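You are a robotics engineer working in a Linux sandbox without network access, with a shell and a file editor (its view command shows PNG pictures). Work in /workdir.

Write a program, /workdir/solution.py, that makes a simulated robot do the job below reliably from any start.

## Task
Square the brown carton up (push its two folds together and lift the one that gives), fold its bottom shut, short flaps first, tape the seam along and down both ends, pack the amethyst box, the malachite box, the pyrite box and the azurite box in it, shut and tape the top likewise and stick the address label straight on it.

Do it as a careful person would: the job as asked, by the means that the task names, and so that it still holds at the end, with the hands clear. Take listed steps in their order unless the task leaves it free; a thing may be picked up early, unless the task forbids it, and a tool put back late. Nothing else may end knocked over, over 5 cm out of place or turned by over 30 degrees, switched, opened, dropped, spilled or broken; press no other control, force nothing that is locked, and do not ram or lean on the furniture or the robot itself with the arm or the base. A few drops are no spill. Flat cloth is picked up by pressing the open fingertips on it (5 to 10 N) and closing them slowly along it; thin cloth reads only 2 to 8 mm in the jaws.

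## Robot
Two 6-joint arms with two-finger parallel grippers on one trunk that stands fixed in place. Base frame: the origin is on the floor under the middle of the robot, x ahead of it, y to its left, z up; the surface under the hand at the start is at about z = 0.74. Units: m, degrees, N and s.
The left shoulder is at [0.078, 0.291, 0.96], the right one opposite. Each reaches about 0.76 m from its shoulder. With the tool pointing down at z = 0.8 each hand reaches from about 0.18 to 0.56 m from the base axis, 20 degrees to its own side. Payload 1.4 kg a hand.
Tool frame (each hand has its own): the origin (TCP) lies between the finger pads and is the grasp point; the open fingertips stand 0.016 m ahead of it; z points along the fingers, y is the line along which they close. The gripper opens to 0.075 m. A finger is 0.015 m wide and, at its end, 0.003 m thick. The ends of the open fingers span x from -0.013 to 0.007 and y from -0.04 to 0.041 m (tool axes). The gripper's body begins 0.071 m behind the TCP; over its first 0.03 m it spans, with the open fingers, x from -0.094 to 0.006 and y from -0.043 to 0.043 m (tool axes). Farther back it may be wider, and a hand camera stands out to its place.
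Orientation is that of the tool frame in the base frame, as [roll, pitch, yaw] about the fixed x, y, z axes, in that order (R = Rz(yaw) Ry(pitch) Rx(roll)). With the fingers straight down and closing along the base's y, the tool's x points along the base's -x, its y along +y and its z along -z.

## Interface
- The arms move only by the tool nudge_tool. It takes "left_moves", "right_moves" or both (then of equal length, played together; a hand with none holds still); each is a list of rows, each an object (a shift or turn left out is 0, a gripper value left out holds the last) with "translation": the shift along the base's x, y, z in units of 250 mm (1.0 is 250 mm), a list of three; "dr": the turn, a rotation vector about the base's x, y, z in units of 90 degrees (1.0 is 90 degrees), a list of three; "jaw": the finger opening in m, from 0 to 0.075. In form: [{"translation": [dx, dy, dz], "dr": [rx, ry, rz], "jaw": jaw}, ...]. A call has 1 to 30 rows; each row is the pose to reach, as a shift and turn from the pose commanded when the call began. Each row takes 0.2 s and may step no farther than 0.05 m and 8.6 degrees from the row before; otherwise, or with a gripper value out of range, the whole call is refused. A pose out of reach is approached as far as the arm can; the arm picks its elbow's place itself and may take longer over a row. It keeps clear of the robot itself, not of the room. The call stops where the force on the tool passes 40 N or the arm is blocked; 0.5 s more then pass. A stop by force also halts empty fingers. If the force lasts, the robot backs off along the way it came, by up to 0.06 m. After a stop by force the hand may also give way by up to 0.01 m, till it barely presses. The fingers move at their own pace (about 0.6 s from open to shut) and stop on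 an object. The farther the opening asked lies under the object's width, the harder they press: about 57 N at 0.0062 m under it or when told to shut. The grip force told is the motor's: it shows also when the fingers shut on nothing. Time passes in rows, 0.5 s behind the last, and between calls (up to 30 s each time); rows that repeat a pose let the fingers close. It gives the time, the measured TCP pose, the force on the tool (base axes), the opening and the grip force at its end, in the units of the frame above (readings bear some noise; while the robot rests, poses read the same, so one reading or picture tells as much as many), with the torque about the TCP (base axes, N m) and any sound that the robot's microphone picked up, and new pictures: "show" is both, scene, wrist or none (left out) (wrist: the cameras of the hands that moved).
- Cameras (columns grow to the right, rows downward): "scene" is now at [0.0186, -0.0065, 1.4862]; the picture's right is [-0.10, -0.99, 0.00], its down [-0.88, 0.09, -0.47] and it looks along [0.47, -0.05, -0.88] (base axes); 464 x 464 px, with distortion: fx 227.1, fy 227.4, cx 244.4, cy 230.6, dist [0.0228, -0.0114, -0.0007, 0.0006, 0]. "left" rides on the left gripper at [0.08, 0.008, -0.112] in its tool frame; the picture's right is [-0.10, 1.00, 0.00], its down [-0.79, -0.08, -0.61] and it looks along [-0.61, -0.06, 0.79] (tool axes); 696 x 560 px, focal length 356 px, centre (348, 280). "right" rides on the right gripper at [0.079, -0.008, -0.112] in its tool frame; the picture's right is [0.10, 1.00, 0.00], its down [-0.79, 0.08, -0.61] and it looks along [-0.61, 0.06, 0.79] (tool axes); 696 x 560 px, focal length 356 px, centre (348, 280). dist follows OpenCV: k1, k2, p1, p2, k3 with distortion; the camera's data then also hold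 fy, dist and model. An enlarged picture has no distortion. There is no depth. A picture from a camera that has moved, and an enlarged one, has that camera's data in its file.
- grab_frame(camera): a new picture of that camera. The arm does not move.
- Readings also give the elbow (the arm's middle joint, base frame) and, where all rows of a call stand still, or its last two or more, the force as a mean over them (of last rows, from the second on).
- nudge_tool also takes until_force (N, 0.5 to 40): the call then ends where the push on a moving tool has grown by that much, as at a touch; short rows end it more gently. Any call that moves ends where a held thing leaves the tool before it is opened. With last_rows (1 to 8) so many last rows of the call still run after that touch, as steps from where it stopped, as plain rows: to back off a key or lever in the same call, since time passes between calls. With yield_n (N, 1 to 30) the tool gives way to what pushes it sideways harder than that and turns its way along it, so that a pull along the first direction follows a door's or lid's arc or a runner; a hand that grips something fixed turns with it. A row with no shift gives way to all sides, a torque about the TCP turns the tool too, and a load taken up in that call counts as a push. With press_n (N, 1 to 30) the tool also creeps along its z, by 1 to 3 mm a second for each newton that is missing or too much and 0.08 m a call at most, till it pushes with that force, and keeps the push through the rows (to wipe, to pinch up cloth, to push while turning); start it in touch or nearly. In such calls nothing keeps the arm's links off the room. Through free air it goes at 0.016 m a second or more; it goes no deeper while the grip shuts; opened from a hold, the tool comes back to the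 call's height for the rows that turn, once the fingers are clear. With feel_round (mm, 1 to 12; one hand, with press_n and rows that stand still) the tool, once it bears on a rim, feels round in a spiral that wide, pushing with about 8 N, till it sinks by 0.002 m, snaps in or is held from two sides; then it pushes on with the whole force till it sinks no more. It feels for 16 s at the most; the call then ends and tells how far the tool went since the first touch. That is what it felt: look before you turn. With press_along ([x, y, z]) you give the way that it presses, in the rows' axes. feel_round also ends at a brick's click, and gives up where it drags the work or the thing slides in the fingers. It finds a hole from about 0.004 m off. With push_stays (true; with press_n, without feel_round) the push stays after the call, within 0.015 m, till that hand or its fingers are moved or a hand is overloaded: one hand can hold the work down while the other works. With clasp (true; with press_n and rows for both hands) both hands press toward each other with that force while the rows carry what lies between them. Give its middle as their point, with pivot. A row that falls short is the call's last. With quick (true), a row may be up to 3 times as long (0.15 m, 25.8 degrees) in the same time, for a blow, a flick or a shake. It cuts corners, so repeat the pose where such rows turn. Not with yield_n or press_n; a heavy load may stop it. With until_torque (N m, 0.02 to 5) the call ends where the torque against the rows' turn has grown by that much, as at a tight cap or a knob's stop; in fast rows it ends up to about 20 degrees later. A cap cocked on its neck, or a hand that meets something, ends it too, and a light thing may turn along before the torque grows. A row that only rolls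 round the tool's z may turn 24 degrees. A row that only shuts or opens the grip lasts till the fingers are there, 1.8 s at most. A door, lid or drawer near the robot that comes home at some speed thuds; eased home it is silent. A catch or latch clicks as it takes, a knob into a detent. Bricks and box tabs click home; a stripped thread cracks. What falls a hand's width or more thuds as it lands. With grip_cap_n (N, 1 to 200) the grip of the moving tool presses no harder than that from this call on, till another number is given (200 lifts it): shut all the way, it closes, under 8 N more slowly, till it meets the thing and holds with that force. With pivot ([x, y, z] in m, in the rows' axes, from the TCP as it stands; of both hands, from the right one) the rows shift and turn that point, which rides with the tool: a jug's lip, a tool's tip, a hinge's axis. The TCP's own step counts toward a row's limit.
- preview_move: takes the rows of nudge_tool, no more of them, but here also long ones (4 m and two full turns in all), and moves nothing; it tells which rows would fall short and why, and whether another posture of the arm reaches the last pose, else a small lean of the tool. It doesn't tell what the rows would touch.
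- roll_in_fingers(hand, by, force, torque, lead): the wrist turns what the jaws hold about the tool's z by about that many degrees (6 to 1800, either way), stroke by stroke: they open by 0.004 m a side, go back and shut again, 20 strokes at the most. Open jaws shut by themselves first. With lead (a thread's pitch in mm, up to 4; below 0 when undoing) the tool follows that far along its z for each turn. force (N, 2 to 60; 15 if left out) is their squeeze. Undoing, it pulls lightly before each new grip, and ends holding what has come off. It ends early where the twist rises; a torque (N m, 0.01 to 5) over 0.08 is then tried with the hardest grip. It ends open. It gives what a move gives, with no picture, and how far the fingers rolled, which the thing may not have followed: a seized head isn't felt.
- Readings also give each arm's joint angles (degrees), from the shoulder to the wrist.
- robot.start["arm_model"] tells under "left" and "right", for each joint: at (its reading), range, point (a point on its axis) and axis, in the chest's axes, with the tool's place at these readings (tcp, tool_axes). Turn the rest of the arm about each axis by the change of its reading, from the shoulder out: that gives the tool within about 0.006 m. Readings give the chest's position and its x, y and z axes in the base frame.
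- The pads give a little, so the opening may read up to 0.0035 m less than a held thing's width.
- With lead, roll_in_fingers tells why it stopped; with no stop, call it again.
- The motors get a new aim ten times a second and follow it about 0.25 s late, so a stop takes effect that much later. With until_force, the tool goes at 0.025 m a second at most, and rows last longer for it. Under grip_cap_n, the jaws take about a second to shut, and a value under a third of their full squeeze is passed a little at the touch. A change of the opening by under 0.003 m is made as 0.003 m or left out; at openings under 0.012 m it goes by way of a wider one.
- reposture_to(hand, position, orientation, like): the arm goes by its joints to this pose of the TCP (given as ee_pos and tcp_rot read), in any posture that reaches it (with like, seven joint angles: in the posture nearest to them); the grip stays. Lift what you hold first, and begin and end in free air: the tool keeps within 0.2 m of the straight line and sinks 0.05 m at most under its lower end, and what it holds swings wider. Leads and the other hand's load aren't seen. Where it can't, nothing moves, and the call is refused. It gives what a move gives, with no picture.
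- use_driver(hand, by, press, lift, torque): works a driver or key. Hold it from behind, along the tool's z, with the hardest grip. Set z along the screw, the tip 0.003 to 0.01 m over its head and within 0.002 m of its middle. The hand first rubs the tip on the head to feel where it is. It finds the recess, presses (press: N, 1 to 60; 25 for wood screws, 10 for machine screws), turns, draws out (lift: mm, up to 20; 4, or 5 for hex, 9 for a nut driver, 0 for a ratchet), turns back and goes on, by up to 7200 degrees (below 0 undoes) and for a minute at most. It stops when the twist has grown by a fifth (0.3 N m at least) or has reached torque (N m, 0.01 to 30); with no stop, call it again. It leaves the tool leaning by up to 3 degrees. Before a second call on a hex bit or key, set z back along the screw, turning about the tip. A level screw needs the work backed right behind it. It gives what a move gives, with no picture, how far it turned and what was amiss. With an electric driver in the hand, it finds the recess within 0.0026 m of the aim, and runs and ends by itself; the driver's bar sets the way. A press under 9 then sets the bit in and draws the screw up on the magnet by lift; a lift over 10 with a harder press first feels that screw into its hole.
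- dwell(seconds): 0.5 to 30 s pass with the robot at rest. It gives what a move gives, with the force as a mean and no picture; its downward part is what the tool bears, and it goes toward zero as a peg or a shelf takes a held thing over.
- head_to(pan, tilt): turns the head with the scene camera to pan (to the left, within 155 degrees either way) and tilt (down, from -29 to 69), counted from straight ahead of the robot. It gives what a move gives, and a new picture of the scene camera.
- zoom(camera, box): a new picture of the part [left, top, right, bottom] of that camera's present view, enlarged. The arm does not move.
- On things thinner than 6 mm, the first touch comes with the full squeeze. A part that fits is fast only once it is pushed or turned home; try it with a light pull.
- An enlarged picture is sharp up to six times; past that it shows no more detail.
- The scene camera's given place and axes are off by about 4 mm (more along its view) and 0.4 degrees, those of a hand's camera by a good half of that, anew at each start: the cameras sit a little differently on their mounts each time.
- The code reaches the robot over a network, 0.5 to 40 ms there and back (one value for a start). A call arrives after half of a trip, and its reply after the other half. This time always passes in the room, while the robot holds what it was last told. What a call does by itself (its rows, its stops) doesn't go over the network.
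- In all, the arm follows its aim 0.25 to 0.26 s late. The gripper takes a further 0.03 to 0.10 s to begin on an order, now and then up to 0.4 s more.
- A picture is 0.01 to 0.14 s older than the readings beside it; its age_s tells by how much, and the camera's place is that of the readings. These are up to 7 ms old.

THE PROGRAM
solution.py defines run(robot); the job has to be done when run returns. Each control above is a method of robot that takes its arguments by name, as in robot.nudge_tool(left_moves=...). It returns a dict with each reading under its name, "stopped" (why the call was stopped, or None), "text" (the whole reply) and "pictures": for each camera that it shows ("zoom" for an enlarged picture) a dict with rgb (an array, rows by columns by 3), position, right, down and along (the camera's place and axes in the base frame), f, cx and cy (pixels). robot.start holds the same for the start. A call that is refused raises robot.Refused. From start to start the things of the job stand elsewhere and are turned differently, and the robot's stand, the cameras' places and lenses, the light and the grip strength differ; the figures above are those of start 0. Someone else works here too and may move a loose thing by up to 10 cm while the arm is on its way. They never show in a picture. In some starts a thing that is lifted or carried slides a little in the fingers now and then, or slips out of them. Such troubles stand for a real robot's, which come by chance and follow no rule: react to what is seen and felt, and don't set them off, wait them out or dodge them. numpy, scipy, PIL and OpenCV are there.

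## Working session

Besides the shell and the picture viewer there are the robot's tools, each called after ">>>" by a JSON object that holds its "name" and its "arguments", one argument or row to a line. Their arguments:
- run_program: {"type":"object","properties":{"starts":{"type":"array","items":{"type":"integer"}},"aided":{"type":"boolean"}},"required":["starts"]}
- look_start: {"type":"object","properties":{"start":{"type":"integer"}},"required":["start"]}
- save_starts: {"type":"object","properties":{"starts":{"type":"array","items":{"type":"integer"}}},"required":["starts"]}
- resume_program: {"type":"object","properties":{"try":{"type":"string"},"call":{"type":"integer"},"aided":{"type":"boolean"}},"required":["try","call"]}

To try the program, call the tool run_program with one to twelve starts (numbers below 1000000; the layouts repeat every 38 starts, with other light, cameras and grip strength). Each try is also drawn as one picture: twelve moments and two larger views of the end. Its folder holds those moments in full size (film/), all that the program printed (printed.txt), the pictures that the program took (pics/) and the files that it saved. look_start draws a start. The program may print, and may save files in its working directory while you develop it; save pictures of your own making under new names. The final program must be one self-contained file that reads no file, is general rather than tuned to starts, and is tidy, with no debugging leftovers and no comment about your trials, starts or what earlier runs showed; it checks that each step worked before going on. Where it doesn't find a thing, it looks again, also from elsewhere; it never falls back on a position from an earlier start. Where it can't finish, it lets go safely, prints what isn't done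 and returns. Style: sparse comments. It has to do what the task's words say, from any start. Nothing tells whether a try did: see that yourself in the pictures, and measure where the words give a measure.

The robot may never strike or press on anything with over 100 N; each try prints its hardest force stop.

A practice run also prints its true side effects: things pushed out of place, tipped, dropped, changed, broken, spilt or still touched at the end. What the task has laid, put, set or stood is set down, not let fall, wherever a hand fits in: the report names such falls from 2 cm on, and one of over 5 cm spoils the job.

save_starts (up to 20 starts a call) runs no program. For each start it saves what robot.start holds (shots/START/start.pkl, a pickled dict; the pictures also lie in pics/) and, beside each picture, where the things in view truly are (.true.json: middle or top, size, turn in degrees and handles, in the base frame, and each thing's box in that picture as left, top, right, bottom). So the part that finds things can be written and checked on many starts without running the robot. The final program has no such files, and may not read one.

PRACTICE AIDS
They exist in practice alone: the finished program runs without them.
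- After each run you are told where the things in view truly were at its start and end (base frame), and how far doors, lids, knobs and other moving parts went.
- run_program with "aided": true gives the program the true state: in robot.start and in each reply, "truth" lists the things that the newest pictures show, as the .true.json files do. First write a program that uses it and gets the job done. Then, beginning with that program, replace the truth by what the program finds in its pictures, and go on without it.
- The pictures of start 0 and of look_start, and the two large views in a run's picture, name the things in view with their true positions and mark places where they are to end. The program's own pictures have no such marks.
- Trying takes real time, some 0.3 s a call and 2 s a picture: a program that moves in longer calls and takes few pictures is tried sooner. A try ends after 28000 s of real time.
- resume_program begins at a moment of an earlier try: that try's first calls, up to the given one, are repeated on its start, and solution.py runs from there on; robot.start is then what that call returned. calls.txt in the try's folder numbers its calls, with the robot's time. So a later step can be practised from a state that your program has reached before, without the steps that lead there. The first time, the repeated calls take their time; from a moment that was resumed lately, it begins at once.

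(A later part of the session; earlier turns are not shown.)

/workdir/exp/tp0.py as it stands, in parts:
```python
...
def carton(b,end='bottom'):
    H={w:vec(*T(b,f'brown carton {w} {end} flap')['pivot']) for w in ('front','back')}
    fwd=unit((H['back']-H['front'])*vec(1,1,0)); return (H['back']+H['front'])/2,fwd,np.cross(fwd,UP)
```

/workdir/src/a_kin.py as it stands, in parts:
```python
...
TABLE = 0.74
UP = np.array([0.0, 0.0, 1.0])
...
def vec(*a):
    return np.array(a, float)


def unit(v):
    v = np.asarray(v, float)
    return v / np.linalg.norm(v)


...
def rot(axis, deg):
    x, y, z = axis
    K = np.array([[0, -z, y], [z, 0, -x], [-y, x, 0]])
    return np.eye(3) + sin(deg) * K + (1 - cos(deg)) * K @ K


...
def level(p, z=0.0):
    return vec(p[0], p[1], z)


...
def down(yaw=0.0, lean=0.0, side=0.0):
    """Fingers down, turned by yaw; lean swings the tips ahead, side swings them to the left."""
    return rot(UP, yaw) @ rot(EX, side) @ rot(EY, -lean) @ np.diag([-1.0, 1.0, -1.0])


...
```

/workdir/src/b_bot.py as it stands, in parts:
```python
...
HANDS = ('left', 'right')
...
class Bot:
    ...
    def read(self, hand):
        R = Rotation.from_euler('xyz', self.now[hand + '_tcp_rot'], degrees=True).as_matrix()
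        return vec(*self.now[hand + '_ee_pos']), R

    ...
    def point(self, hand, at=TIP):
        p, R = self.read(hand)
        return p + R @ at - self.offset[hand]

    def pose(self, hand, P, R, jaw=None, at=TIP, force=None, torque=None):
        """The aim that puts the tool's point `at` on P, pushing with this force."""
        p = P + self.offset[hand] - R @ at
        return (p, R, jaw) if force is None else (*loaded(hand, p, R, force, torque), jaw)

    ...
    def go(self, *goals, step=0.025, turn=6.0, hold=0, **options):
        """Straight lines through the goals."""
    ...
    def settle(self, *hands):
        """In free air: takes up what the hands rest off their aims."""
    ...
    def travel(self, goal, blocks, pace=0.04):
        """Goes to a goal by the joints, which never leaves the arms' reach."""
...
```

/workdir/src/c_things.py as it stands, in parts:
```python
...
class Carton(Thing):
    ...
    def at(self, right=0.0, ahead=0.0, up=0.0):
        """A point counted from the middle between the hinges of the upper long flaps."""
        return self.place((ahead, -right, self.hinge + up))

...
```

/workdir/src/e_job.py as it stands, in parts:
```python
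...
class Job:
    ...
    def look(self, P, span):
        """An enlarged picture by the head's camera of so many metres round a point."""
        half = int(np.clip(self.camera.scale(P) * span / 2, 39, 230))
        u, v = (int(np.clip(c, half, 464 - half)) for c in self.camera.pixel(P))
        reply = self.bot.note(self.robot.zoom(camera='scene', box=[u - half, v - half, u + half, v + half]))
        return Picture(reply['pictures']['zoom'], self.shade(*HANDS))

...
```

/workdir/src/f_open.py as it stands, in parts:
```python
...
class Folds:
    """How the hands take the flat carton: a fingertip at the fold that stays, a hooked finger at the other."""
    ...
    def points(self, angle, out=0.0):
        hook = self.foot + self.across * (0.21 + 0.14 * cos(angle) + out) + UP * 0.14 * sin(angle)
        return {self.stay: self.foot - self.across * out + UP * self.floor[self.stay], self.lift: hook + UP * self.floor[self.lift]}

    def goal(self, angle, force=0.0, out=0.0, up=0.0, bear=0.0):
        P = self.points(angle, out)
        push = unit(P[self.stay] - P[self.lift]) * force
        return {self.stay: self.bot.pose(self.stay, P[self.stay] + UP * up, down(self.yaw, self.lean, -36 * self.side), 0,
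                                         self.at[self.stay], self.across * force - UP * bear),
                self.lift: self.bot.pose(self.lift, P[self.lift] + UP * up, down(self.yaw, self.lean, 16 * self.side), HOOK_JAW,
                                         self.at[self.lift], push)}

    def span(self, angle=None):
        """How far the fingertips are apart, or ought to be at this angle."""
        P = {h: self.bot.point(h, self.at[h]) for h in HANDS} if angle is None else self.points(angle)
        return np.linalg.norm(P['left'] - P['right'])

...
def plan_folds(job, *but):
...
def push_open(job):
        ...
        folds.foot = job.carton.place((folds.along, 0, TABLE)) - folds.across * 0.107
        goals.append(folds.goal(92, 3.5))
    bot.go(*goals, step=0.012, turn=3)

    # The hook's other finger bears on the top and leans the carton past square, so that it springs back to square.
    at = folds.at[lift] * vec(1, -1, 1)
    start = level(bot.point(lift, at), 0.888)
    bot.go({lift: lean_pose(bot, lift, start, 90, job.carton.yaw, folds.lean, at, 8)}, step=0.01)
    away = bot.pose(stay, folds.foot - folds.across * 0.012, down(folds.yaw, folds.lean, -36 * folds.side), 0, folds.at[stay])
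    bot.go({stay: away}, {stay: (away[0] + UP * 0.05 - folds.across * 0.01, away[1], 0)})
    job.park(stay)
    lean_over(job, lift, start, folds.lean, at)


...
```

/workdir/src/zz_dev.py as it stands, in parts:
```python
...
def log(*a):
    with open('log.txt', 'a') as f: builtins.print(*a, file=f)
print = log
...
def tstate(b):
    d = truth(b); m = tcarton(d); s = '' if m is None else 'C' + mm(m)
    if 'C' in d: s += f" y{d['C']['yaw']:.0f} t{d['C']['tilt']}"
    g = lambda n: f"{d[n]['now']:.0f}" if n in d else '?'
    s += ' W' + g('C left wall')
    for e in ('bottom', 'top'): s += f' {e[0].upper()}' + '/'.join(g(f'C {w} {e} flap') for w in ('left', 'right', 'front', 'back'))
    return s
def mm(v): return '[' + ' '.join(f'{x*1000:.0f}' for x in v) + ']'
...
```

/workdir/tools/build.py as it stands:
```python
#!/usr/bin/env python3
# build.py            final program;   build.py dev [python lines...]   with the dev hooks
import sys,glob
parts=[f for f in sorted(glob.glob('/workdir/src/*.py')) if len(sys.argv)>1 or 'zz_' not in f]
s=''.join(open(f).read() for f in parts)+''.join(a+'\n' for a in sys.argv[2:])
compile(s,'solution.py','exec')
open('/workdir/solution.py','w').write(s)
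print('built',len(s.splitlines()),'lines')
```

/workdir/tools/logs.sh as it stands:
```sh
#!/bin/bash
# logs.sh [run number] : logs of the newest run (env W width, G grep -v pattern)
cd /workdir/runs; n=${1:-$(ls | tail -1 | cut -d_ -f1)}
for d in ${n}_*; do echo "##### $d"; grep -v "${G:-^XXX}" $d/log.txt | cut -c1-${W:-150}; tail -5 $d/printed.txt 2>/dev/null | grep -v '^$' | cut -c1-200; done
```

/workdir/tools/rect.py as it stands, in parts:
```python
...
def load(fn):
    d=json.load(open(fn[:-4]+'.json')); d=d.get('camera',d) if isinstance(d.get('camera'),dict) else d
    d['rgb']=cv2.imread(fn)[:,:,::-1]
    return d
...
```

```bash
cd /workdir && for f in sq2 sq3 sq4 hk1 op1; do echo "#### $f"; cat exp/$f.py; done; grep -h '"things"' -A0 /dev/null; python3 - <<'E'
import json,glob
for s in (4,7):
    for f in glob.glob(f'/workdir/shots/{s}/pics/*scene*.true.json'):
        for t in json.load(open(f))['things']:
            if 'wall' in t['name'] or t['name']=='brown carton': print(s,{k:v for k,v in t.items() if k not in('box',)})
E
```

```text
#### sq2

def openup(b, cy=-0.035, cx=0.43, F=18, top=90):
    RR=down(-90,0); RL=down(0,0,-25)
    b.swing(left=tp((cx,cy+0.125,0.86),down(0),0.05),right=tp((cx,cy-0.265,0.86),RR,0.05))
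    b.move(left=[tp((cx-0.01,cy+0.125,0.80),RL,0),tp((cx-0.01,cy+0.125,0.735),RL)],right=[tp((cx,cy-0.265,0.80),RR),tp((cx,cy-0.265,0.738),RR)],step=0.015)
    A=vec(cx-0.005,cy+0.112,0.737); yB=cy-0.105+0.007
    def fold(a,r=0.14): return vec(cx,yB-r*np.cos(np.radians(a))-0.006,0.737+r*np.sin(np.radians(a)))
    def at(a,f):
        RL=down(-np.interp(a,[30,80],[0,35]),np.interp(a,[30,80],[0,25]),-np.interp(a,[30,80],[25,50]))
        RL=rot(UP,np.interp(a,[30,80],[0,35]))@down(0,0,-np.interp(a,[30,80],[25,58]))
        u=unit(A-fold(a))
        print(clear(b,'left',tp(A,RL),0))
        b.move(step=0.008,turn=3,left=[loaded('left',*tp(A,RL),vec(0,-f*u[1],-2))],right=[loaded('right',*tp(fold(a),RR),f*u)]); st(b,f'open {a} {f}')
    for a,f in ((2,2),(2,F),(10,F),(20,F),(30,12),(45,8),(60,6),(75,4),(90,3)):
        at(a,f)
    return at,fold,RR

def run(robot):
    b=Bot(robot)
    b.note(robot.head_to(pan=-5,tilt=58))
    C=(0.43,-0.05,0.80)
    at,fold,RR=openup(b)
    snap(b,C,90,'90')
    for top in (90,105,120):
        at(top,3)
        snap(b,C,90,f'{top}')
        for a in (80,65,50):
            b.move(right=[tp(fold(a),RR)],step=0.01); st(b,f'back {a}')
        at(75,4)
#### sq3

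def run(robot):
    b=Bot(robot)
    C=(0.43,-0.05,0.80); cx=0.43; yB=-0.135; RR=down(-90,0)
    def fold(a,r=0.125): return vec(cx,yB-r*np.cos(np.radians(a))-0.004,0.737+r*np.sin(np.radians(a)))
    snap(b,C,90,'start')
    def release(tag):
        for k in range(3):
            b.move(right=[tp((cx,tipof(b,'right')[1]-0.055,0.89),RR)],step=0.012); st(b,'releasing '+tag,['right'])
        b.note(robot.dwell(seconds=6)); st(b,'later',['right'])
    release('90')
    for top in (110,125):
        a0=T(b,'brown carton left wall')['now']; cy=T(b,'brown carton')['centre'][1]
        z=0.737+0.14*np.sin(np.radians(a0))-0.012
        b.move(right=[tp((cx,min(tipof(b,'right')[1],cy-0.13-0.14*np.cos(np.radians(a0))),z),RR)])
        b.move(right=[tp(fold(a,0.135)+vec(0,0.012,-0.005),RR) for a in np.arange(a0,top+1,5)],step=0.012); st(b,f'at {top}',['right'])
        snap(b,C,90,'top')
        release(str(top))
    snap(b,C,90,'rel')
#### sq4

def run(robot):
    b=Bot(robot)
    C=(0.43,-0.05,0.80); cx=0.43; yB=-0.135; RR=down(-90,0)
    def fold(a,r=0.14): return vec(cx,yB-r*np.cos(np.radians(a))-0.006,0.737+r*np.sin(np.radians(a)))
    st(b,'start')
    for k in range(2):
        b.note(robot.dwell(seconds=30)); st(b,'dwell',['right'])
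    for a in (100,85,70,60,50,40):
        b.move(right=[tp(fold(a,0.135)+vec(0,-0.02*(a<75),0),RR)],step=0.01); st(b,f'back {a}',['right'])
    b.move(right=[tp(fold(40)+vec(0,-0.03,0.08),RR)],step=0.01); st(b,f'off',['right'])
    b.note(robot.dwell(seconds=30)); st(b,'dwell',['right'])
    snap(b,C,90,'rel')
#### hk1

def pt(P,R,c): return P-R@vec(*c),R
def run(robot):
    b=Bot(robot); cx=0.43; yL=0.072
    b.note(robot.head_to(pan=-5,tilt=58))
    C=(0.40,-0.1,0.82)
    J=0.07; RR=down(0,0,14); cR=(-0.003,-J/2,0.010)
    def L(th): return vec(cx,yL-0.06*min(1,(1-np.cos(np.radians(th)))/0.4),0.746)
    def Fo(th): return L(th)+vec(0,-0.214-0.14*np.cos(np.radians(th)),0.14*np.sin(np.radians(th)))
    def RL(th): return down(0,0,-np.interp(th,[20,70],[8,33]))
    cL=(-0.003,-0.004,0.010)
    b.swing(left=(*pt(L(0)+vec(0,0.015,0.12),RL(0),cL),0),right=(*pt(Fo(0)+vec(0,-0.015,0.12),RR,cR),J))
    b.move(left=[pt(L(0)+vec(0,0.015,0.03),RL(0),cL),pt(L(0)+vec(0,0.015,-0.004),RL(0),cL)],right=[pt(Fo(0)+vec(0,-0.015,0.03),RR,cR),pt(Fo(0)+vec(0,-0.015,-0.004),RR,cR)],step=0.015)
    st(b,'down')
    for th,f in ((0,2),(1,18),(10,18),(20,16),(30,10),(45,6),(60,4),(75,3),(90,2)):
        u=unit(L(th)-Fo(th))
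        b.move(step=0.008,turn=3,left=[loaded('left',*pt(L(th),RL(th),cL),vec(0,-f*u[1],-3))],right=[loaded('right',*pt(Fo(th),RR,cR),f*u+vec(0,0,-2*(th<2)))]); st(b,f'open {th} {f}')
    hold=loaded('right',*pt(Fo(90)+vec(0,0,-0.012),RR,cR),vec(0,2,-10),np.cross(RR@vec(0,J/2,0.016),vec(0,0,-10)))
    b.move(right=[hold],step=0.008); snap(b,C,80,'press')
    b.move(left=[pt(L(90)+vec(0,0.02,0.01),RL(90),cL),pt(L(90)+vec(-0.02,0.04,0.07),RL(90),cL)]); st(b,'left off')
    f=TF(b,'left bottom flap'); H=vec(*f['pivot']); H[2]=0.775
    R=frame(rot(UP,-35)@rot(EY,28)@EX,UP)
    def P(a,r=0.05): return H+r*vec(-np.cos(np.radians(a)),-np.sin(np.radians(a)),0)+0.006*vec(-np.sin(np.radians(a)),np.cos(np.radians(a)),0)
    b.swing(left=tp(P(-25)+UP*0.05,R)); b.move(left=[tp(P(-20),R)]); st(b,'pre')
    for a in (15,45,70,90,110,125):
        b.move(left=[tp(P(a),R)],step=0.008); st(b,f'fold {a}')
    snap(b,C,80,'in')
    b.move(left=[tp(P(100)+vec(-0.03,0.02,0.005),R),tp(P(90)+vec(-0.05,0.1,0.06),R)],step=0.015); snap(b,C,80,'left out')
    b.move(right=[pt(Fo(90)+vec(0,-0.01,0.0),RR,cR),pt(Fo(90)+vec(0,-0.03,0.05),RR,cR)],step=0.015); snap(b,C,80,'right out')
    b.note(robot.dwell(seconds=10)); st(b,'later')
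#### op1

def pt(P,R,c): return P-R@vec(*c),R
def at(b,h,c):
    p,R=b.read(h); return p+R@vec(*c)
def settle(b,goals,tol=0.0007,n=4):
    for k in range(n):
        err={h:(P-at(b,h,c)) for h,(P,c) in goals.items()}
        if all(abs(e[2])<tol for e in err.values()): break
        b.move(**{h:[shift(b,h,e*vec(0.5,0.5,0.9))] for h,e in err.items()})
    return {h:np.round((P-at(b,h,c))*1000,1) for h,(P,c) in goals.items()}
def run(robot):
    b=Bot(robot)
    b.note(robot.head_to(pan=-5,tilt=58))
    th=lambda: (T(b,'brown carton left wall') or {'now':180-T(b,'brown carton back wall')['now']})['now']
    J=0.07; RR=down(0,0,16); cR=(-0.003,-J/2,0.016); RL=down(0,0,-36); cL=(-0.003,-0.003,0.016)
    c=T(b,'brown carton'); e=heading(c['yaw']); c=vec(*c['centre'][:2],0.74)
    L=c-e*0.105; F0=c+e*0.245
    b.swing(left=(*pt(L-e*0.012+UP*0.08,RL,cL),0),right=(*pt(F0+e*0.012+UP*0.08,RR,cR),J))
    b.move(left=[pt(L-e*0.012+UP*0.02,RL,cL)],right=[pt(F0+e*0.012+UP*0.02,RR,cR)]); 
    for z in (0.01,0.0,-0.005,-0.01,-0.015):
        b.move(left=[pt(L-e*0.012+UP*z,RL,cL)],right=[pt(F0+e*0.012+UP*z,RR,cR)],step=0.01); print(z,at(b,'left',cL),at(b,'right',cR),b.force('left'),b.force('right'))
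    zl,zr=at(b,'left',cL)[2],at(b,'right',cR)[2]
    wsnap(b,'left',at(b,'left',cL),50); wsnap(b,'right',at(b,'right',cR),50)
    L[2]=zl; F0[2]=zr+0.008
    b.move(left=[pt(L-e*0.012-UP*0.004,RL,cL)],right=[pt(F0+e*0.012,RR,cR)])
    print(settle(b,dict(right=(F0+e*0.010,cR))))
    off=b.aim['right'][0]-pt(F0+e*0.010,RR,cR)[0]; print('off',off)
    def go(f,z): b.move(step=0.012,turn=4,left=[loaded('left',*pt(L,RL,cL),e*f-UP*3)],right=[loaded('right',*pt(F0+UP*(z+off[2]),RR,cR),-e*f+UP*0)])
    for f in (0,2,4,8,12,16,20):
        go(f,0); print(f,th(),at(b,'left',cL),at(b,'right',cR),b.force('left'),b.force('right'))
        if f in (4,12): wsnap(b,'left',at(b,'left',cL),50); wsnap(b,'right',at(b,'right',cR),50)
        if f>=8:
            go(f,0.02); print('  lift',f,th(),at(b,'left',cL),at(b,'right',cR),tstate(b)[:50])
            if th()>6: break
    snap(b,(0.43,-0.1,0.78),80,'end')
4 {'name': 'brown carton', 'centre': [0.43, -0.035, 0.742], 'size': [0.21, 0.096, 0.004], 'yaw': -90.0, 'tilt': 0, 'foot_top_z': [0.74, 0.743]}
4 {'name': 'brown carton left wall', 'centre': [0.429, 0.0, 0.748], 'moves': 'turns', 'axis': [-1.0, 0.0, 0.0], 'pivot': [0.43, -0.07, 0.749], 'now': 2.0, 'shut_open': [90.0, 0.0]}
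4 {'name': 'brown carton back wall', 'centre': [0.43, -0.175, 0.751], 'moves': 'turns', 'axis': [-1.0, 0.0, 0.0], 'pivot': [0.43, -0.28, 0.749], 'now': 178.0, 'shut_open': [90.0, 0.0]}
7 {'name': 'brown carton back wall', 'centre': [0.444, -0.066, 0.751], 'moves': 'turns', 'axis': [0.97, 0.23, 0.0], 'pivot': [0.419, 0.037, 0.749], 'now': 178.0, 'shut_open': [90.0, 0.0]}
7 {'name': 'brown carton right wall', 'centre': [0.435, -0.031, 0.744], 'moves': 'turns', 'axis': [0.97, 0.23, 0.0], 'pivot': [0.452, -0.1, 0.743], 'now': 2.0, 'shut_open': [90.0, 0.0]}
7 {'name': 'brown carton left wall', 'centre': [0.484, -0.236, 0.748], 'moves': 'turns', 'axis': [0.97, 0.23, 0.0], 'pivot': [0.468, -0.168, 0.749], 'now': 2.0, 'shut_open': [90.0, 0.0]}
```

```bash
cd /workdir && cat > /tmp/x.py <<'E'
def test(job):
    bot=job.bot; f0=plan_folds(job); stay,lift=f0.stay,f0.lift; sg=SIG
    class F(Folds):
        def goal(self, angle, force=0.0, out=0.0, up=0.0, bear=0.0):
            g=Folds.goal(self,angle,force,out,up,bear); P=self.points(angle,out); push=unit(P[stay]-P[lift])*force
            g[lift]=bot.pose(lift,P[lift]+UP*up,down(self.yaw,self.lean,(sg+angle*0.0)*self.side),0,self.at[lift],push)
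            return g
    folds=F(bot,job.carton,f0.along,f0.lean); folds.at[lift]=vec(-0.003,0.005*folds.side,0.006); folds.floor[lift]=0.012
    job.travel(folds.goal(0,out=0.012,up=0.05)); bot.settle(*HANDS)
    bot.go(folds.goal(0,out=0.012,up=0.015)); bot.go(folds.goal(0,out=0.012,up=-0.012),step=0.007)
    folds.floor={h:bot.point(h,folds.at[h])[2]-TABLE for h in HANDS}; folds.floor[lift]+=0.002
    def st(t):
        R=rot(UP,-folds.yaw)@bot.read(lift)[1]; job.look(level(job.carton.centre,0.76),0.5)
        log(f'{t:8s}',*[mm(bot.point(h,folds.at[h])) for h in (stay,lift)],f'span{folds.span()*1000:.0f} sig{np.degrees(np.arcsin(R[1,2]))*folds.side:.0f}',tstate(bot)[:32])
    st('down')
    for f in (0,4,12): bot.go(folds.goal(0,f,bear=3),step=0.012,turn=4)
    st('12')
    for angle, force in ((0,18),(8,18),(20,16),(30,12),(45,9),(60,7),(75,5),(92,3)):
        bot.go(folds.goal(angle,force,bear=2),step=0.012,turn=4); st(f'{angle} {force}')
SIG=-2
STEPS=(survey,test)
E
python3 tools/build.py dev "$(cat /tmp/x.py)"
```

```text
built 1333 lines
```

>>> {"name": "run_program", "arguments": {
  "starts": [4,7],
  "aided": true
}}

```text
start 4: the program ran to its end; ended at 26 s after 30 calls; force stops 0; side effects: swap carton is still touched; swap carton back is still touched; swap carton left is still touched; picture: runs/066_start4/film.png
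truly, at the start (base frame, m): brown carton middle [0.43, -0.035, 0.742], turned -90.0 degrees; amethyst box middle [0.335, 0.172, 0.757], turned -85.0 degrees; brown carton inside top [0.387, -0.035, 0.813], turned -90.0 degrees; malachite box middle [0.328, 0.37, 0.757], turned -53.0 degrees; pyrite box middle [0.577, 0.111, 0.757], turned 16.0 degrees; azurite box middle [0.462, 0.319, 0.757], turned -9.0 degrees; address label middle [0.56, 0.22, 0.815], turned -90.0 degrees; brown carton left bottom flap middle [0.35, 0.0, 0.748], turned to 0.0 degrees (shut 90.0, open 0.0); brown carton front bottom flap middle [0.346, -0.035, 0.742], turned to 0.0 degrees (shut 90.0, open 0.0); brown carton left wall middle [0.429, 0.0, 0.748], turned to 2.0 degrees (shut 90.0, open 0.0); brown carton back bottom flap middle [0.346, -0.175, 0.751], turned to 0.0 degrees (shut 90.0, open 0.0); brown carton back wall middle [0.43, -0.175, 0.751], turned to 178.0 degrees (shut 90.0, open 0.0); brown carton left top flap middle [0.509, 0.0, 0.748], turned to 0.0 degrees (shut 90.0, open 0.0); brown carton front top flap middle [0.513, -0.035, 0.742], turned to 0.0 degrees (shut 90.0, open 0.0); label feeder middle [0.586, 0.22, 0.777], turned -90.0 degrees; brown carton back top flap middle [0.513, -0.175, 0.751], turned to 0.0 degrees (shut 90.0, open 0.0)
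truly, at the end (base frame, m): brown carton middle [0.428, -0.02, 0.791], turned -91.0 degrees; amethyst box middle [0.335, 0.172, 0.757], turned -85.0 degrees; brown carton inside top [0.387, 0.015, 0.854], turned -91.0 degrees; malachite box middle [0.328, 0.37, 0.757], turned -53.0 degrees; pyrite box middle [0.577, 0.111, 0.757], turned 16.0 degrees; azurite box middle [0.462, 0.319, 0.757], turned -9.0 degrees; address label middle [0.56, 0.22, 0.815], turned -90.0 degrees; brown carton right wall middle [0.425, -0.173, 0.875], turned to 2.0 degrees (shut 90.0, open 0.0); brown carton left wall middle [0.429, 0.014, 0.78], turned to 2.0 degrees (shut 90.0, open 0.0); brown carton left bottom flap middle [0.349, 0.016, 0.78], turned to 0.0 degrees (shut 90.0, open 0.0); brown carton right bottom flap middle [0.345, -0.172, 0.875], turned to -0.0 degrees (shut 90.0, open 0.0); brown carton back wall middle [0.426, -0.139, 0.864], turned to 178.0 degrees (shut 90.0, open 0.0); brown carton left top flap middle [0.509, 0.013, 0.78], turned to 0.0 degrees (shut 90.0, open 0.0); brown carton front bottom flap middle [0.344, -0.018, 0.791], turned to 0.0 degrees (shut 90.0, open 0.0); brown carton back bottom flap middle [0.342, -0.137, 0.864], turned to 0.0 degrees (shut 90.0, open 0.0); brown carton back top flap middle [0.51, -0.141, 0.864], turned to 0.0 degrees (shut 90.0, open 0.0)
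truly, parts that move: brown carton left bottom flap turns from 90 (shut) to 0 (open) degrees: 0 at the start, 0 to 0 on the way, 0 at the end; brown carton front bottom flap turns from 90 (shut) to 0 (open) degrees: 0 at the start, 0 to 0 on the way, 0 at the end; brown carton left wall turns from 90 (shut) to 0 (open) degrees: 2 at the start, 2 to 2 on the way, 2 at the end; brown carton back bottom flap turns from 90 (shut) to 0 (open) degrees: 0 at the start, 0 to 0 on the way, 0 at the end; brown carton back wall turns from 90 (shut) to 0 (open) degrees: 178 at the start, 178 to 178 on the way, 178 at the end; brown carton left top flap turns from 90 (shut) to 0 (open) degrees: 0 at the start, 0 to 0 on the way, 0 at the end; brown carton front top flap turns from 90 (shut) to 0 (open) degrees: 0 at the start, 0 to 0 on the way, 0 at the end; brown carton back top flap turns from 90 (shut) to 0 (open) degrees: 0 at the start, 0 to 0 on the way, 0 at the end

start 7: the program ran to its end; ended at 25 s after 30 calls; force stops 0; side effects: swap carton right is still touched; swap carton left top is still touched; picture: runs/066_start7/film.png
truly, at the start (base frame, m): amethyst box middle [0.317, 0.057, 0.757], turned 73.0 degrees; brown carton inside top [0.517, -0.192, 0.813], turned 103.0 degrees; malachite box middle [0.416, 0.266, 0.757], turned 102.0 degrees; pyrite box middle [0.625, -0.034, 0.757], turned -27.0 degrees; azurite box middle [0.45, 0.116, 0.757], turned 156.0 degrees; address label middle [0.581, 0.079, 0.815], turned -86.0 degrees; brown carton back top flap middle [0.362, -0.085, 0.751], turned to 0.0 degrees (shut 90.0, open 0.0); brown carton back wall middle [0.444, -0.066, 0.751], turned to 178.0 degrees (shut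 90.0, open 0.0); brown carton front top flap middle [0.394, -0.221, 0.742], turned to 0.0 degrees (shut 90.0, open 0.0); brown carton right wall middle [0.435, -0.031, 0.744], turned to 2.0 degrees (shut 90.0, open 0.0); brown carton left top flap middle [0.406, -0.254, 0.748], turned to 0.0 degrees (shut 90.0, open 0.0); brown carton left wall middle [0.484, -0.236, 0.748], turned to 2.0 degrees (shut 90.0, open 0.0); brown carton back bottom flap middle [0.525, -0.046, 0.751], turned to 0.0 degrees (shut 90.0, open 0.0); brown carton right bottom flap middle [0.513, -0.013, 0.744], turned to -0.0 degrees (shut 90.0, open 0.0); brown carton front bottom flap middle [0.558, -0.182, 0.742], turned to 0.0 degrees (shut 90.0, open 0.0); brown carton left bottom flap middle [0.562, -0.217, 0.748], turned to 0.0 degrees (shut 90.0, open 0.0)
truly, at the end (base frame, m): brown carton middle [0.478, -0.206, 0.742], turned 105.0 degrees; amethyst box middle [0.317, 0.057, 0.757], turned 73.0 degrees; malachite box middle [0.416, 0.266, 0.757], turned 102.0 degrees; pyrite box middle [0.625, -0.034, 0.757], turned -27.0 degrees; azurite box middle [0.45, 0.116, 0.757], turned 156.0 degrees; address label middle [0.581, 0.079, 0.815], turned -86.0 degrees; brown carton left top flap middle [0.424, -0.313, 0.813], turned to 4.0 degrees (shut 90.0, open 0.0); brown carton left wall middle [0.501, -0.294, 0.813], turned to 77.3 degrees (shut 90.0, open 0.0); brown carton right wall middle [0.446, -0.088, 0.812], turned to 77.3 degrees (shut 90.0, open 0.0); brown carton right top flap middle [0.369, -0.109, 0.811], turned to 0.0 degrees (shut 90.0, open 0.0); brown carton back wall middle [0.47, -0.176, 0.882], turned to 102.7 degrees (shut 90.0, open 0.0); brown carton front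 top flap middle [0.397, -0.228, 0.743], turned to 1.1 degrees (shut 90.0, open 0.0); brown carton back top flap middle [0.389, -0.198, 0.882], turned to 0.0 degrees (shut 90.0, open 0.0); brown carton right bottom flap middle [0.523, -0.067, 0.811], turned to -0.0 degrees (shut 90.0, open 0.0); red tape gun middle [0.479, -0.491, 0.769], turned 34.0 degrees; brown carton left bottom flap middle [0.579, -0.274, 0.813], turned to -0.0 degrees (shut 90.0, open 0.0)
truly, parts that move: brown carton back top flap turns from 90 (shut) to 0 (open) degrees: 0 at the start, 0 to 0 on the way, 0 at the end; brown carton back wall turns from 90 (shut) to 0 (open) degrees: 178 at the start, 102.7 to 178 on the way, 102.7 at the end; brown carton front top flap turns from 90 (shut) to 0 (open) degrees: 0 at the start, 0 to 1.1 on the way, 1.1 at the end; brown carton right wall turns from 90 (shut) to 0 (open) degrees: 2 at the start, 2 to 77.3 on the way, 77.3 at the end; brown carton left top flap turns from 90 (shut) to 0 (open) degrees: 0 at the start, -0.5 to 4 on the way, 4 at the end; brown carton left wall turns from 90 (shut) to 0 (open) degrees: 2 at the start, 2 to 77.3 on the way, 77.3 at the end; brown carton back bottom flap turns from 90 (shut) to 0 (open) degrees: 0 at the start, 0 to 0 on the way, 0 at the end; brown carton right bottom flap turns from 90 (shut) to 0 (open) degrees: -0 at the start, -0 to -0 on the way, -0 at the end
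```

```bash
cd /workdir && W=170 tools/logs.sh
```

```text
##### 066_start4
== 0 survey t=0.0
  cam [3 -4] flat [425 -102] 0 False spot [370 -70] edge 0.29 gun [458 -404] 11
== 1 test t=5.7
down     [414 83 744] [419 -289 750] span372 sig-2 C[430 -105 746] y-90 t0 W2 B0/?/
12       [409 67 746] [415 -270 751] span338 sig-0 C[429 -106 746] y-90 t0 W2 B0/?/
0 18     [409 66 747] [415 -268 751] span334 sig0 C[429 -106 746] y-90 t0 W2 B0/?/
8 18     [409 66 747] [415 -268 768] span335 sig0 C[428 -106 754] y-90 t3 W2 B0/?/
20 16    [410 66 747] [415 -265 795] span335 sig-0 C[429 -104 768] y-90 t7 W2 B0/?/
30 12    [410 68 746] [415 -261 818] span337 sig-2 C[429 -102 780] y-90 t11 W2 B0/?
45 9     [410 69 746] [416 -252 849] span338 sig-5 C[430 -98 794] y-90 t16 W2 B0/?/
60 7     [410 71 746] [415 -241 873] span337 sig-9 C[429 -92 808] y-90 t20 W2 B0/?/
75 5     [411 72 745] [414 -230 896] span337 sig-14 C[429 -86 819] y-90 t25 W2 B0/-0
92 3     [411 75 745] [410 -216 912] span336 sig-19 C[427 -80 828] y-91 t28 W2 B0/-0
end 25.9 C[427 -80 828] y-91 t28 W2 B0/-0/0/0 T0/?/0/0
##### 066_start7
== 0 survey t=0.0
  cam [1 5] flat [460 -143] 13 True spot [350 -140] edge 0.28 gun [479 -500] 35
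== 1 test t=4.5
down     [463 -334 742] [378 28 754] span372 sig-2 C[460 -134 746] W2 B0/-0/?/? T0/
12       [458 -322 744] [390 -2 765] span328 sig3 C[466 -140 746] W2 B0/-0/?/0 T0/
0 18     [458 -320 744] [391 -3 766] span324 sig3 C[466 -140 746] W2 B0/-0/?/0 T0/
8 18     [455 -319 744] [390 -2 775] span325 sig2 C[464 -139 750] W2 B0/-0/?/0 T0/
20 16    [451 -318 743] [391 -2 798] span327 sig1 C[462 -138 762] W2 B?/-0/?/0 T0/
30 12    [452 -319 743] [388 -4 816] span330 sig-1 C[462 -140 772] W2 B-0/-0/?/? T0
45 9     [452 -321 743] [391 -12 853] span333 sig-3 C[464 -144 791] W2 B-0/-0/?/? T0
60 7     [452 -321 743] [393 -21 875] span334 sig-8 C[465 -148 802] W2 B-0/-0/?/? T0
75 5     [453 -324 743] [414 -32 897] span332 sig-11 C[476 -157 814] W6 B-0/-0/?/? T-
   !! reach test<DO left -4 [ 52.  71.  14.  86. 108.  64.]
92 3     [455 -326 743] [416 -105 899] span273 sig0 C[474 -191 812] y105 t0 W77 B?/-
end 24.6 C[474 -191 812] y105 t0 W77 B?/-0/?/? T4/0/1/0
```

```bash
cd /workdir && python3 - <<'E'
s=open('src/f_open.py').read()
s=s.replace("""down(self.yaw, self.lean, -36 * self.side), 0,
                                         self.at[self.stay], self.across * force - UP * bear),""","""down(self.yaw, self.lean, -slant * self.side), 0,
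                                         self.at[self.stay], self.across * force - UP * bear),""")
s=s.replace("""        push = unit(P[self.stay] - P[self.lift]) * force
""","""        push = unit(P[self.stay] - P[self.lift]) * force
        slant = np.interp(angle, (20, 70), (16, 34))
""")
s=s.replace("-36 * folds.side","-34 * folds.side")
open('src/f_open.py','w').write(s)
E
cat > /tmp/x.py <<'E'
def test(job):
    bot=job.bot; folds=plan_folds(job); stay,lift=folds.stay,folds.lift
    folds.floor={h:0.0 for h in HANDS}
    job.travel(folds.goal(0,out=0.012,up=0.05)); bot.settle(*HANDS)
    bot.go(folds.goal(0,out=0.012,up=0.015)); bot.go(folds.goal(0,out=0.012,up=-0.012),step=0.007)
    folds.floor={h:bot.point(h,folds.at[h])[2]-TABLE for h in HANDS}
    def st(t):
        S=[np.degrees(np.arcsin((rot(UP,-folds.yaw)@bot.read(h)[1])[1,2]))*folds.side for h in (stay,lift)]
        log(f'{t:6s}',*[mm(bot.point(h,folds.at[h])) for h in (stay,lift)],f'span{folds.span()*1000:.0f} sig{S[0]:.0f},{S[1]:.0f}',tstate(bot)[:30])
    st('table'); folds.floor[lift]+=0.007; height=folds.points(0)[lift][2]
    for out in (0.011, 0.008, 0.005):
        bot.go(folds.goal(0, out=out, bear=1)); miss = height - bot.point(lift, folds.at[lift])[2]; folds.floor[lift] += np.clip(miss * 0.5, -0.003, 0.002)
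    job.look(level(job.carton.centre,0.76),0.5); st('hook')
    for angle, force in ((0,4),(0,12),(0,18),(8,18),(20,16),(30,12)):
        bot.go(folds.goal(angle,force,bear=3),step=0.012,turn=4); st(f'{angle} {force}')
STEPS=(survey,test)
E
python3 tools/build.py dev "$(cat /tmp/x.py)"
```

```text
built 1329 lines
```

>>> {"name": "run_program", "arguments": {
  "starts": [4,7,1],
  "aided": true
}}

```text
start 4: the program ran to its end; ended at 23 s after 19 calls; force stops 0; side effects: swap carton right is still touched; swap carton back is still touched; swap carton left is still touched; picture: runs/067_start4/film.png
truly, at the start (base frame, m): brown carton middle [0.43, -0.035, 0.742], turned -90.0 degrees; amethyst box middle [0.335, 0.172, 0.757], turned -85.0 degrees; brown carton inside top [0.387, -0.035, 0.813], turned -90.0 degrees; malachite box middle [0.328, 0.37, 0.757], turned -53.0 degrees; pyrite box middle [0.577, 0.111, 0.757], turned 16.0 degrees; azurite box middle [0.462, 0.319, 0.757], turned -9.0 degrees; address label middle [0.56, 0.22, 0.815], turned -90.0 degrees; brown carton left bottom flap middle [0.35, 0.0, 0.748], turned to 0.0 degrees (shut 90.0, open 0.0); brown carton front bottom flap middle [0.346, -0.035, 0.742], turned to 0.0 degrees (shut 90.0, open 0.0); brown carton left wall middle [0.429, 0.0, 0.748], turned to 2.0 degrees (shut 90.0, open 0.0); brown carton back bottom flap middle [0.346, -0.175, 0.751], turned to 0.0 degrees (shut 90.0, open 0.0); brown carton back wall middle [0.43, -0.175, 0.751], turned to 178.0 degrees (shut 90.0, open 0.0); brown carton left top flap middle [0.509, 0.0, 0.748], turned to 0.0 degrees (shut 90.0, open 0.0); brown carton front top flap middle [0.513, -0.035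, 0.742], turned to 0.0 degrees (shut 90.0, open 0.0); label feeder middle [0.586, 0.22, 0.777], turned -90.0 degrees; brown carton back top flap middle [0.513, -0.175, 0.751], turned to 0.0 degrees (shut 90.0, open 0.0)
truly, at the end (base frame, m): brown carton middle [0.429, -0.035, 0.742], turned -90.0 degrees; amethyst box middle [0.335, 0.172, 0.757], turned -85.0 degrees; brown carton inside top [0.387, -0.035, 0.814], turned -90.0 degrees; malachite box middle [0.328, 0.37, 0.757], turned -53.0 degrees; pyrite box middle [0.577, 0.111, 0.757], turned 16.0 degrees; azurite box middle [0.462, 0.319, 0.757], turned -9.0 degrees; address label middle [0.56, 0.22, 0.815], turned -90.0 degrees; brown carton right wall middle [0.429, -0.201, 0.778], turned to 31.1 degrees (shut 90.0, open 0.0); brown carton left wall middle [0.429, 0.011, 0.782], turned to 31.1 degrees (shut 90.0, open 0.0); brown carton back wall middle [0.429, -0.155, 0.818], turned to 148.9 degrees (shut 90.0, open 0.0); brown carton right bottom flap middle [0.349, -0.201, 0.778], turned to -0.0 degrees (shut 90.0, open 0.0); brown carton left bottom flap middle [0.35, 0.011, 0.782], turned to 0.0 degrees (shut 90.0, open 0.0); brown carton back bottom flap middle [0.345, -0.155, 0.818], turned to 0.0 degrees (shut 90.0, open 0.0); brown carton left top flap middle [0.509, 0.011, 0.782], turned to 0.0 degrees (shut 90.0, open 0.0); brown carton right top flap middle [0.509, -0.201, 0.778], turned to -0.0 degrees (shut 90.0, open 0.0); brown carton front bottom flap middle [0.346, -0.035, 0.742], turned to 0.0 degrees (shut 90.0, open 0.0)
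truly, parts that move: brown carton left bottom flap turns from 90 (shut) to 0 (open) degrees: 0 at the start, 0 to 0 on the way, 0 at the end; brown carton front bottom flap turns from 90 (shut) to 0 (open) degrees: 0 at the start, 0 to 0 on the way, 0 at the end; brown carton left wall turns from 90 (shut) to 0 (open) degrees: 2 at the start, 2 to 31.1 on the way, 31.1 at the end; brown carton back bottom flap turns from 90 (shut) to 0 (open) degrees: 0 at the start, 0 to 0 on the way, 0 at the end; brown carton back wall turns from 90 (shut) to 0 (open) degrees: 178 at the start, 148.9 to 178 on the way, 148.9 at the end; brown carton left top flap turns from 90 (shut) to 0 (open) degrees: 0 at the start, 0 to 0 on the way, 0 at the end; brown carton front top flap turns from 90 (shut) to 0 (open) degrees: 0 at the start, 0 to 0 on the way, 0 at the end; brown carton back top flap turns from 90 (shut) to 0 (open) degrees: 0 at the start, 0 to 0 on the way, 0 at the end

start 7: the program ran to its end; ended at 23 s after 19 calls; force stops 0; side effects: none; picture: runs/067_start7/film.png
truly, at the start (base frame, m): amethyst box middle [0.317, 0.057, 0.757], turned 73.0 degrees; brown carton inside top [0.517, -0.192, 0.813], turned 103.0 degrees; malachite box middle [0.416, 0.266, 0.757], turned 102.0 degrees; pyrite box middle [0.625, -0.034, 0.757], turned -27.0 degrees; azurite box middle [0.45, 0.116, 0.757], turned 156.0 degrees; address label middle [0.581, 0.079, 0.815], turned -86.0 degrees; brown carton back top flap middle [0.362, -0.085, 0.751], turned to 0.0 degrees (shut 90.0, open 0.0); brown carton back wall middle [0.444, -0.066, 0.751], turned to 178.0 degrees (shut 90.0, open 0.0); brown carton front top flap middle [0.394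, -0.221, 0.742], turned to 0.0 degrees (shut 90.0, open 0.0); brown carton right wall middle [0.435, -0.031, 0.744], turned to 2.0 degrees (shut 90.0, open 0.0); brown carton left top flap middle [0.406, -0.254, 0.748], turned to 0.0 degrees (shut 90.0, open 0.0); brown carton left wall middle [0.484, -0.236, 0.748], turned to 2.0 degrees (shut 90.0, open 0.0); brown carton back bottom flap middle [0.525, -0.046, 0.751], turned to 0.0 degrees (shut 90.0, open 0.0); brown carton right bottom flap middle [0.513, -0.013, 0.744], turned to -0.0 degrees (shut 90.0, open 0.0); brown carton front bottom flap middle [0.558, -0.182, 0.742], turned to 0.0 degrees (shut 90.0, open 0.0); brown carton left bottom flap middle [0.562, -0.217, 0.748], turned to 0.0 degrees (shut 90.0, open 0.0)
truly, at the end (base frame, m): brown carton middle [0.442, -0.132, 0.742], turned 92.0 degrees; amethyst box middle [0.302, 0.134, 0.757], turned 108.0 degrees; brown carton inside top [0.484, -0.131, 0.814], turned 92.0 degrees; malachite box middle [0.416, 0.266, 0.757], turned 102.0 degrees; pyrite box middle [0.625, -0.034, 0.757], turned -27.0 degrees; azurite box middle [0.445, 0.14, 0.757], turned 173.0 degrees; address label middle [0.581, 0.079, 0.815], turned -86.0 degrees; brown carton left wall middle [0.443, -0.167, 0.748], turned to 2.0 degrees (shut 90.0, open 0.0); brown carton left top flap middle [0.363, -0.17, 0.748], turned to 0.0 degrees (shut 90.0, open 0.0); brown carton front top flap middle [0.358, -0.135, 0.742], turned to 0.0 degrees (shut 90.0, open 0.0); brown carton left bottom flap middle [0.523, -0.165, 0.748], turned to 0.0 degrees (shut 90.0, open 0.0); brown carton back wall middle [0.438, 0.008, 0.751], turned to 178.0 degrees (shut 90.0, open 0.0); brown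 carton back top flap middle [0.354, 0.005, 0.751], turned to 0.0 degrees (shut 90.0, open 0.0); brown carton front bottom flap middle [0.526, -0.13, 0.742], turned to -0.0 degrees (shut 90.0, open 0.0); brown carton right wall middle [0.437, 0.043, 0.744], turned to 2.0 degrees (shut 90.0, open 0.0); brown carton back bottom flap middle [0.522, 0.01, 0.75], turned to 0.1 degrees (shut 90.0, open 0.0)
truly, parts that move: brown carton back top flap turns from 90 (shut) to 0 (open) degrees: 0 at the start, 0 to 0 on the way, 0 at the end; brown carton back wall turns from 90 (shut) to 0 (open) degrees: 178 at the start, 178 to 178 on the way, 178 at the end; brown carton front top flap turns from 90 (shut) to 0 (open) degrees: 0 at the start, 0 to 0 on the way, 0 at the end; brown carton right wall turns from 90 (shut) to 0 (open) degrees: 2 at the start, 2 to 2 on the way, 2 at the end; brown carton left top flap turns from 90 (shut) to 0 (open) degrees: 0 at the start, 0 to 0 on the way, 0 at the end; brown carton left wall turns from 90 (shut) to 0 (open) degrees: 2 at the start, 2 to 2 on the way, 2 at the end; brown carton back bottom flap turns from 90 (shut) to 0 (open) degrees: 0 at the start, 0 to 0.1 on the way, 0.1 at the end; brown carton right bottom flap turns from 90 (shut) to 0 (open) degrees: -0 at the start, -0 to -0 on the way, -0 at the end

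start 1: the program ran to its end; ended at 24 s after 20 calls; force stops 0; side effects: swap carton is still touched; swap carton right is still touched; swap carton left is still touched; picture: runs/067_start1/film.png
truly, at the start (base frame, m): brown carton middle [0.452, -0.073, 0.742], turned -83.0 degrees; amethyst box middle [0.296, 0.078, 0.757], turned -148.0 degrees; brown carton inside top [0.41, -0.078, 0.813], turned -83.0 degrees; malachite box middle [0.474, 0.156, 0.757], turned 132.0 degrees; pyrite box middle [0.358, 0.169, 0.757], turned 94.0 degrees; azurite box middle [0.402, 0.293, 0.757], turned 99.0 degrees; address label middle [0.574, 0.171, 0.815], turned -89.0 degrees; brown carton left bottom flap middle [0.368, -0.048, 0.748], turned to 0.0 degrees (shut 90.0, open 0.0); brown carton front bottom flap middle [0.369, -0.083, 0.742], turned to 0.0 degrees (shut 90.0, open 0.0); brown carton left wall middle [0.448, -0.038, 0.748], turned to 2.0 degrees (shut 90.0, open 0.0); brown carton back bottom flap middle [0.385, -0.222, 0.751], turned to 0.0 degrees (shut 90.0, open 0.0); brown carton left top flap middle [0.527, -0.029, 0.748], turned to 0.0 degrees (shut 90.0, open 0.0); brown carton back wall middle [0.468, -0.212, 0.751], turned to 178.0 degrees (shut 90.0, open 0.0); brown carton front top flap middle [0.535, -0.063, 0.742], turned to 0.0 degrees (shut 90.0, open 0.0); label feeder middle [0.6, 0.172, 0.777], turned -89.0 degrees; brown carton back top flap middle [0.552, -0.202, 0.751], turned to 0.0 degrees (shut 90.0, open 0.0)
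truly, at the end (base frame, m): brown carton middle [0.454, -0.063, 0.761], turned -84.0 degrees; amethyst box middle [0.296, 0.078, 0.757], turned -148.0 degrees; brown carton inside top [0.411, -0.055, 0.831], turned -84.0 degrees; malachite box middle [0.469, 0.218, 0.757], turned 133.0 degrees; pyrite box middle [0.358, 0.169, 0.757], turned 94.0 degrees; azurite box middle [0.402, 0.293, 0.757], turned 99.0 degrees; address label middle [0.574, 0.171, 0.815], turned -89.0 degrees; brown carton right wall middle [0.472, -0.234, 0.795], turned to 2.0 degrees (shut 90.0, open 0.0); brown carton left wall middle [0.45, -0.028, 0.761], turned to 2.0 degrees (shut 90.0, open 0.0); brown carton back wall middle [0.468, -0.199, 0.795], turned to 178.0 degrees (shut 90.0, open 0.0); brown carton right bottom flap middle [0.392, -0.242, 0.795], turned to -0.0 degrees (shut 90.0, open 0.0); brown carton left bottom flap middle [0.371, -0.036, 0.761], turned to 0.0 degrees (shut 90.0, open 0.0); brown carton right top flap middle [0.551, -0.226, 0.795], turned to -0.0 degrees (shut 90.0, open 0.0); brown carton back bottom flap middle [0.385, -0.207, 0.795], turned to 0.0 degrees (shut 90.0, open 0.0); brown carton left top flap middle [0.53, -0.019, 0.761], turned to 0.0 degrees (shut 90.0, open 0.0); brown carton back top flap middle [0.551, -0.19, 0.795], turned to 0.0 degrees (shut 90.0, open 0.0)
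truly, parts that move: brown carton left bottom flap turns from 90 (shut) to 0 (open) degrees: 0 at the start, 0 to 0 on the way, 0 at the end; brown carton front bottom flap turns from 90 (shut) to 0 (open) degrees: 0 at the start, 0 to 0 on the way, 0 at the end; brown carton left wall turns from 90 (shut) to 0 (open) degrees: 2 at the start, 2 to 2 on the way, 2 at the end; brown carton back bottom flap turns from 90 (shut) to 0 (open) degrees: 0 at the start, 0 to 0 on the way, 0 at the end; brown carton left top flap turns from 90 (shut) to 0 (open) degrees: 0 at the start, 0 to 0 on the way, 0 at the end; brown carton back wall turns from 90 (shut) to 0 (open) degrees: 178 at the start, 178 to 178 on the way, 178 at the end; brown carton front top flap turns from 90 (shut) to 0 (open) degrees: 0 at the start, 0 to 0 on the way, 0 at the end; brown carton back top flap turns from 90 (shut) to 0 (open) degrees: 0 at the start, 0 to 0 on the way, 0 at the end
```

```bash
cd /workdir && W=170 tools/logs.sh
```

```text
##### 067_start1
== 0 survey t=0.0
  cam [5 2] flat [456 -143] 7 False spot [370 -80] edge 0.25 gun [516 -537] 3
== 1 test t=5.2
table  [425 41 741] [471 -330 740] span374 sig-16,16 C[460 -142 746] y-83 t0 W2 B0/
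hook   [425 39 742] [467 -325 744] span367 sig-16,16 C[460 -142 746] y-83 t0 W2 B0/
0 4    [427 21 744] [463 -308 747] span331 sig-18,19 C[459 -134 746] y-83 t0 W2 B0/
0 12   [429 19 744] [462 -304 747] span325 sig-18,19 C[458 -134 746] y-83 t0 W2 B0/
0 18   [430 17 744] [461 -302 747] span320 sig-18,19 C[458 -134 746] y-83 t0 W2 B0/
8 18   [430 17 744] [460 -302 762] span320 sig-18,19 C[459 -134 754] y-84 t2 W2 B0/
20 16  [430 17 744] [460 -300 788] span322 sig-18,18 C[460 -133 767] y-84 t7 W2 B0/
30 12  [429 20 745] [462 -298 809] span326 sig-21,17 C[461 -131 778] y-84 t10 W2 B0
end 23.8 C[461 -131 778] y-84 t10 W2 B0/?/0/0 T0/?/0/0
##### 067_start4
== 0 survey t=0.0
  cam [3 -4] flat [425 -102] 0 False spot [370 -70] edge 0.29 gun [458 -404] 11
== 1 test t=5.7
table  [415 84 742] [418 -291 741] span374 sig-16,16 C[430 -105 746] y-90 t0 W2 B0/
hook   [414 83 743] [414 -284 747] span366 sig-15,16 C[430 -105 746] y-90 t0 W2 B0/
0 4    [412 70 744] [413 -273 750] span343 sig-16,17 C[429 -104 746] y-90 t0 W2 B0/
0 12   [412 68 744] [412 -269 750] span337 sig-17,18 C[429 -104 746] y-90 t0 W2 B0/
0 18   [412 66 745] [413 -267 750] span333 sig-17,18 C[430 -104 746] y-90 t0 W2 B0/
8 18   [412 66 745] [412 -265 767] span332 sig-17,18 C[429 -104 754] y-90 t0 W9 B0/
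20 16  [412 67 745] [412 -260 795] span330 sig-17,17 C[429 -100 768] y-90 t0 W21 B0
30 12  [412 68 744] [412 -250 818] span327 sig-19,17 C[429 -95 780] y-90 t0 W31 B0/
end 22.6 C[429 -95 780] y-90 t0 W31 B0/?/0/0 T0/?/0/0
##### 067_start7
== 0 survey t=0.0
  cam [1 5] flat [459 -143] 13 True spot [350 -140] edge 0.28 gun [479 -501] 35
== 1 test t=4.5
table  [466 -335 743] [379 28 747] span373 sig-15,15 C[460 -134 746] W2 B0/-0/?/0 T
hook   [466 -334 745] [376 24 754] span369 sig-14,15 C[460 -134 746] W2 B0/-0/?/0 T
0 4    [460 -322 744] [390 -8 769] span323 sig-15,21 C[462 -138 746] W2 B0/-0/?/0 T
0 12   [417 -268 743] [410 -63 799] span213 sig-28,33 C[450 -88 746] W2 B0/-0/0/0 T0
0 18   [396 -241 749] [419 -104 830] span160 sig-35,42 C[440 -62 747] W2 B0/-0/0/0 T0
8 18   [395 -241 749] [416 -102 844] span169 sig-35,41 C[440 -62 747] W2 B0/-0/0/0 T0
20 16  [399 -243 747] [408 -90 851] span185 sig-34,37 C[440 -62 746] W2 B0/-0/-0/0 T
30 12  [414 -262 746] [401 -72 852] span218 sig-33,30 C[440 -62 746] W2 B0/-0/-0/0 T
end 22.8 C[440 -62 746] W2 B0/-0/-0/0 T0/?/0/0
```

```bash
cd /workdir && cat > /tmp/x.py <<'E'
def test(job):
    bot=job.bot; f0=plan_folds(job); stay,lift=f0.stay,f0.lift; sg=SIG
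    class F(Folds):
        def goal(self, angle, force=0.0, out=0.0, up=0.0, bear=0.0):
            g=Folds.goal(self,angle,force,out,up,bear); P=self.points(angle,out); push=unit(P[stay]-P[lift])*force
            g[lift]=bot.pose(lift,P[lift]+UP*up,down(self.yaw,self.lean,sg*self.side),0,self.at[lift],push-UP*bear*(angle==0))
            return g
    folds=F(bot,job.carton,f0.along,f0.lean); folds.at[lift]=vec(-0.003,0.005*folds.side,0.006); folds.floor[lift]=0.012
    job.travel(folds.goal(0,out=0.012,up=0.05)); bot.settle(*HANDS)
    bot.go(folds.goal(0,out=0.012,up=0.015)); bot.go(folds.goal(0,out=0.012,up=-0.012),step=0.007)
    folds.floor={h:bot.point(h,folds.at[h])[2]-TABLE for h in HANDS}
    def st(t):
        S=[np.degrees(np.arcsin((rot(UP,-folds.yaw)@bot.read(h)[1])[1,2]))*folds.side for h in (stay,lift)]
        log(f'{t:6s}',*[mm(bot.point(h,folds.at[h])) for h in (stay,lift)],f'span{folds.span()*1000:.0f} sig{S[0]:.0f},{S[1]:.0f}',tstate(bot)[:30])
    job.look(level(job.carton.centre,0.76),0.5); st('down')
    bot.go(folds.goal(0,out=0.012,bear=2),folds.goal(0,out=-0.012,bear=2),step=0.006); st('slid')
    bot.go(*[folds.goal(0,f,bear=3) for f in (6,12,16)],step=0.012,turn=4); st('16')
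    for angle, force in ((8,16),(20,14),(30,12),(45,9)):
        bot.go(folds.goal(angle,force,bear=2),step=0.012,turn=4); st(f'{angle} {force}')
SIG=-8
STEPS=(survey,test)
E
python3 tools/build.py dev "$(cat /tmp/x.py)"
```

```text
built 1334 lines
```

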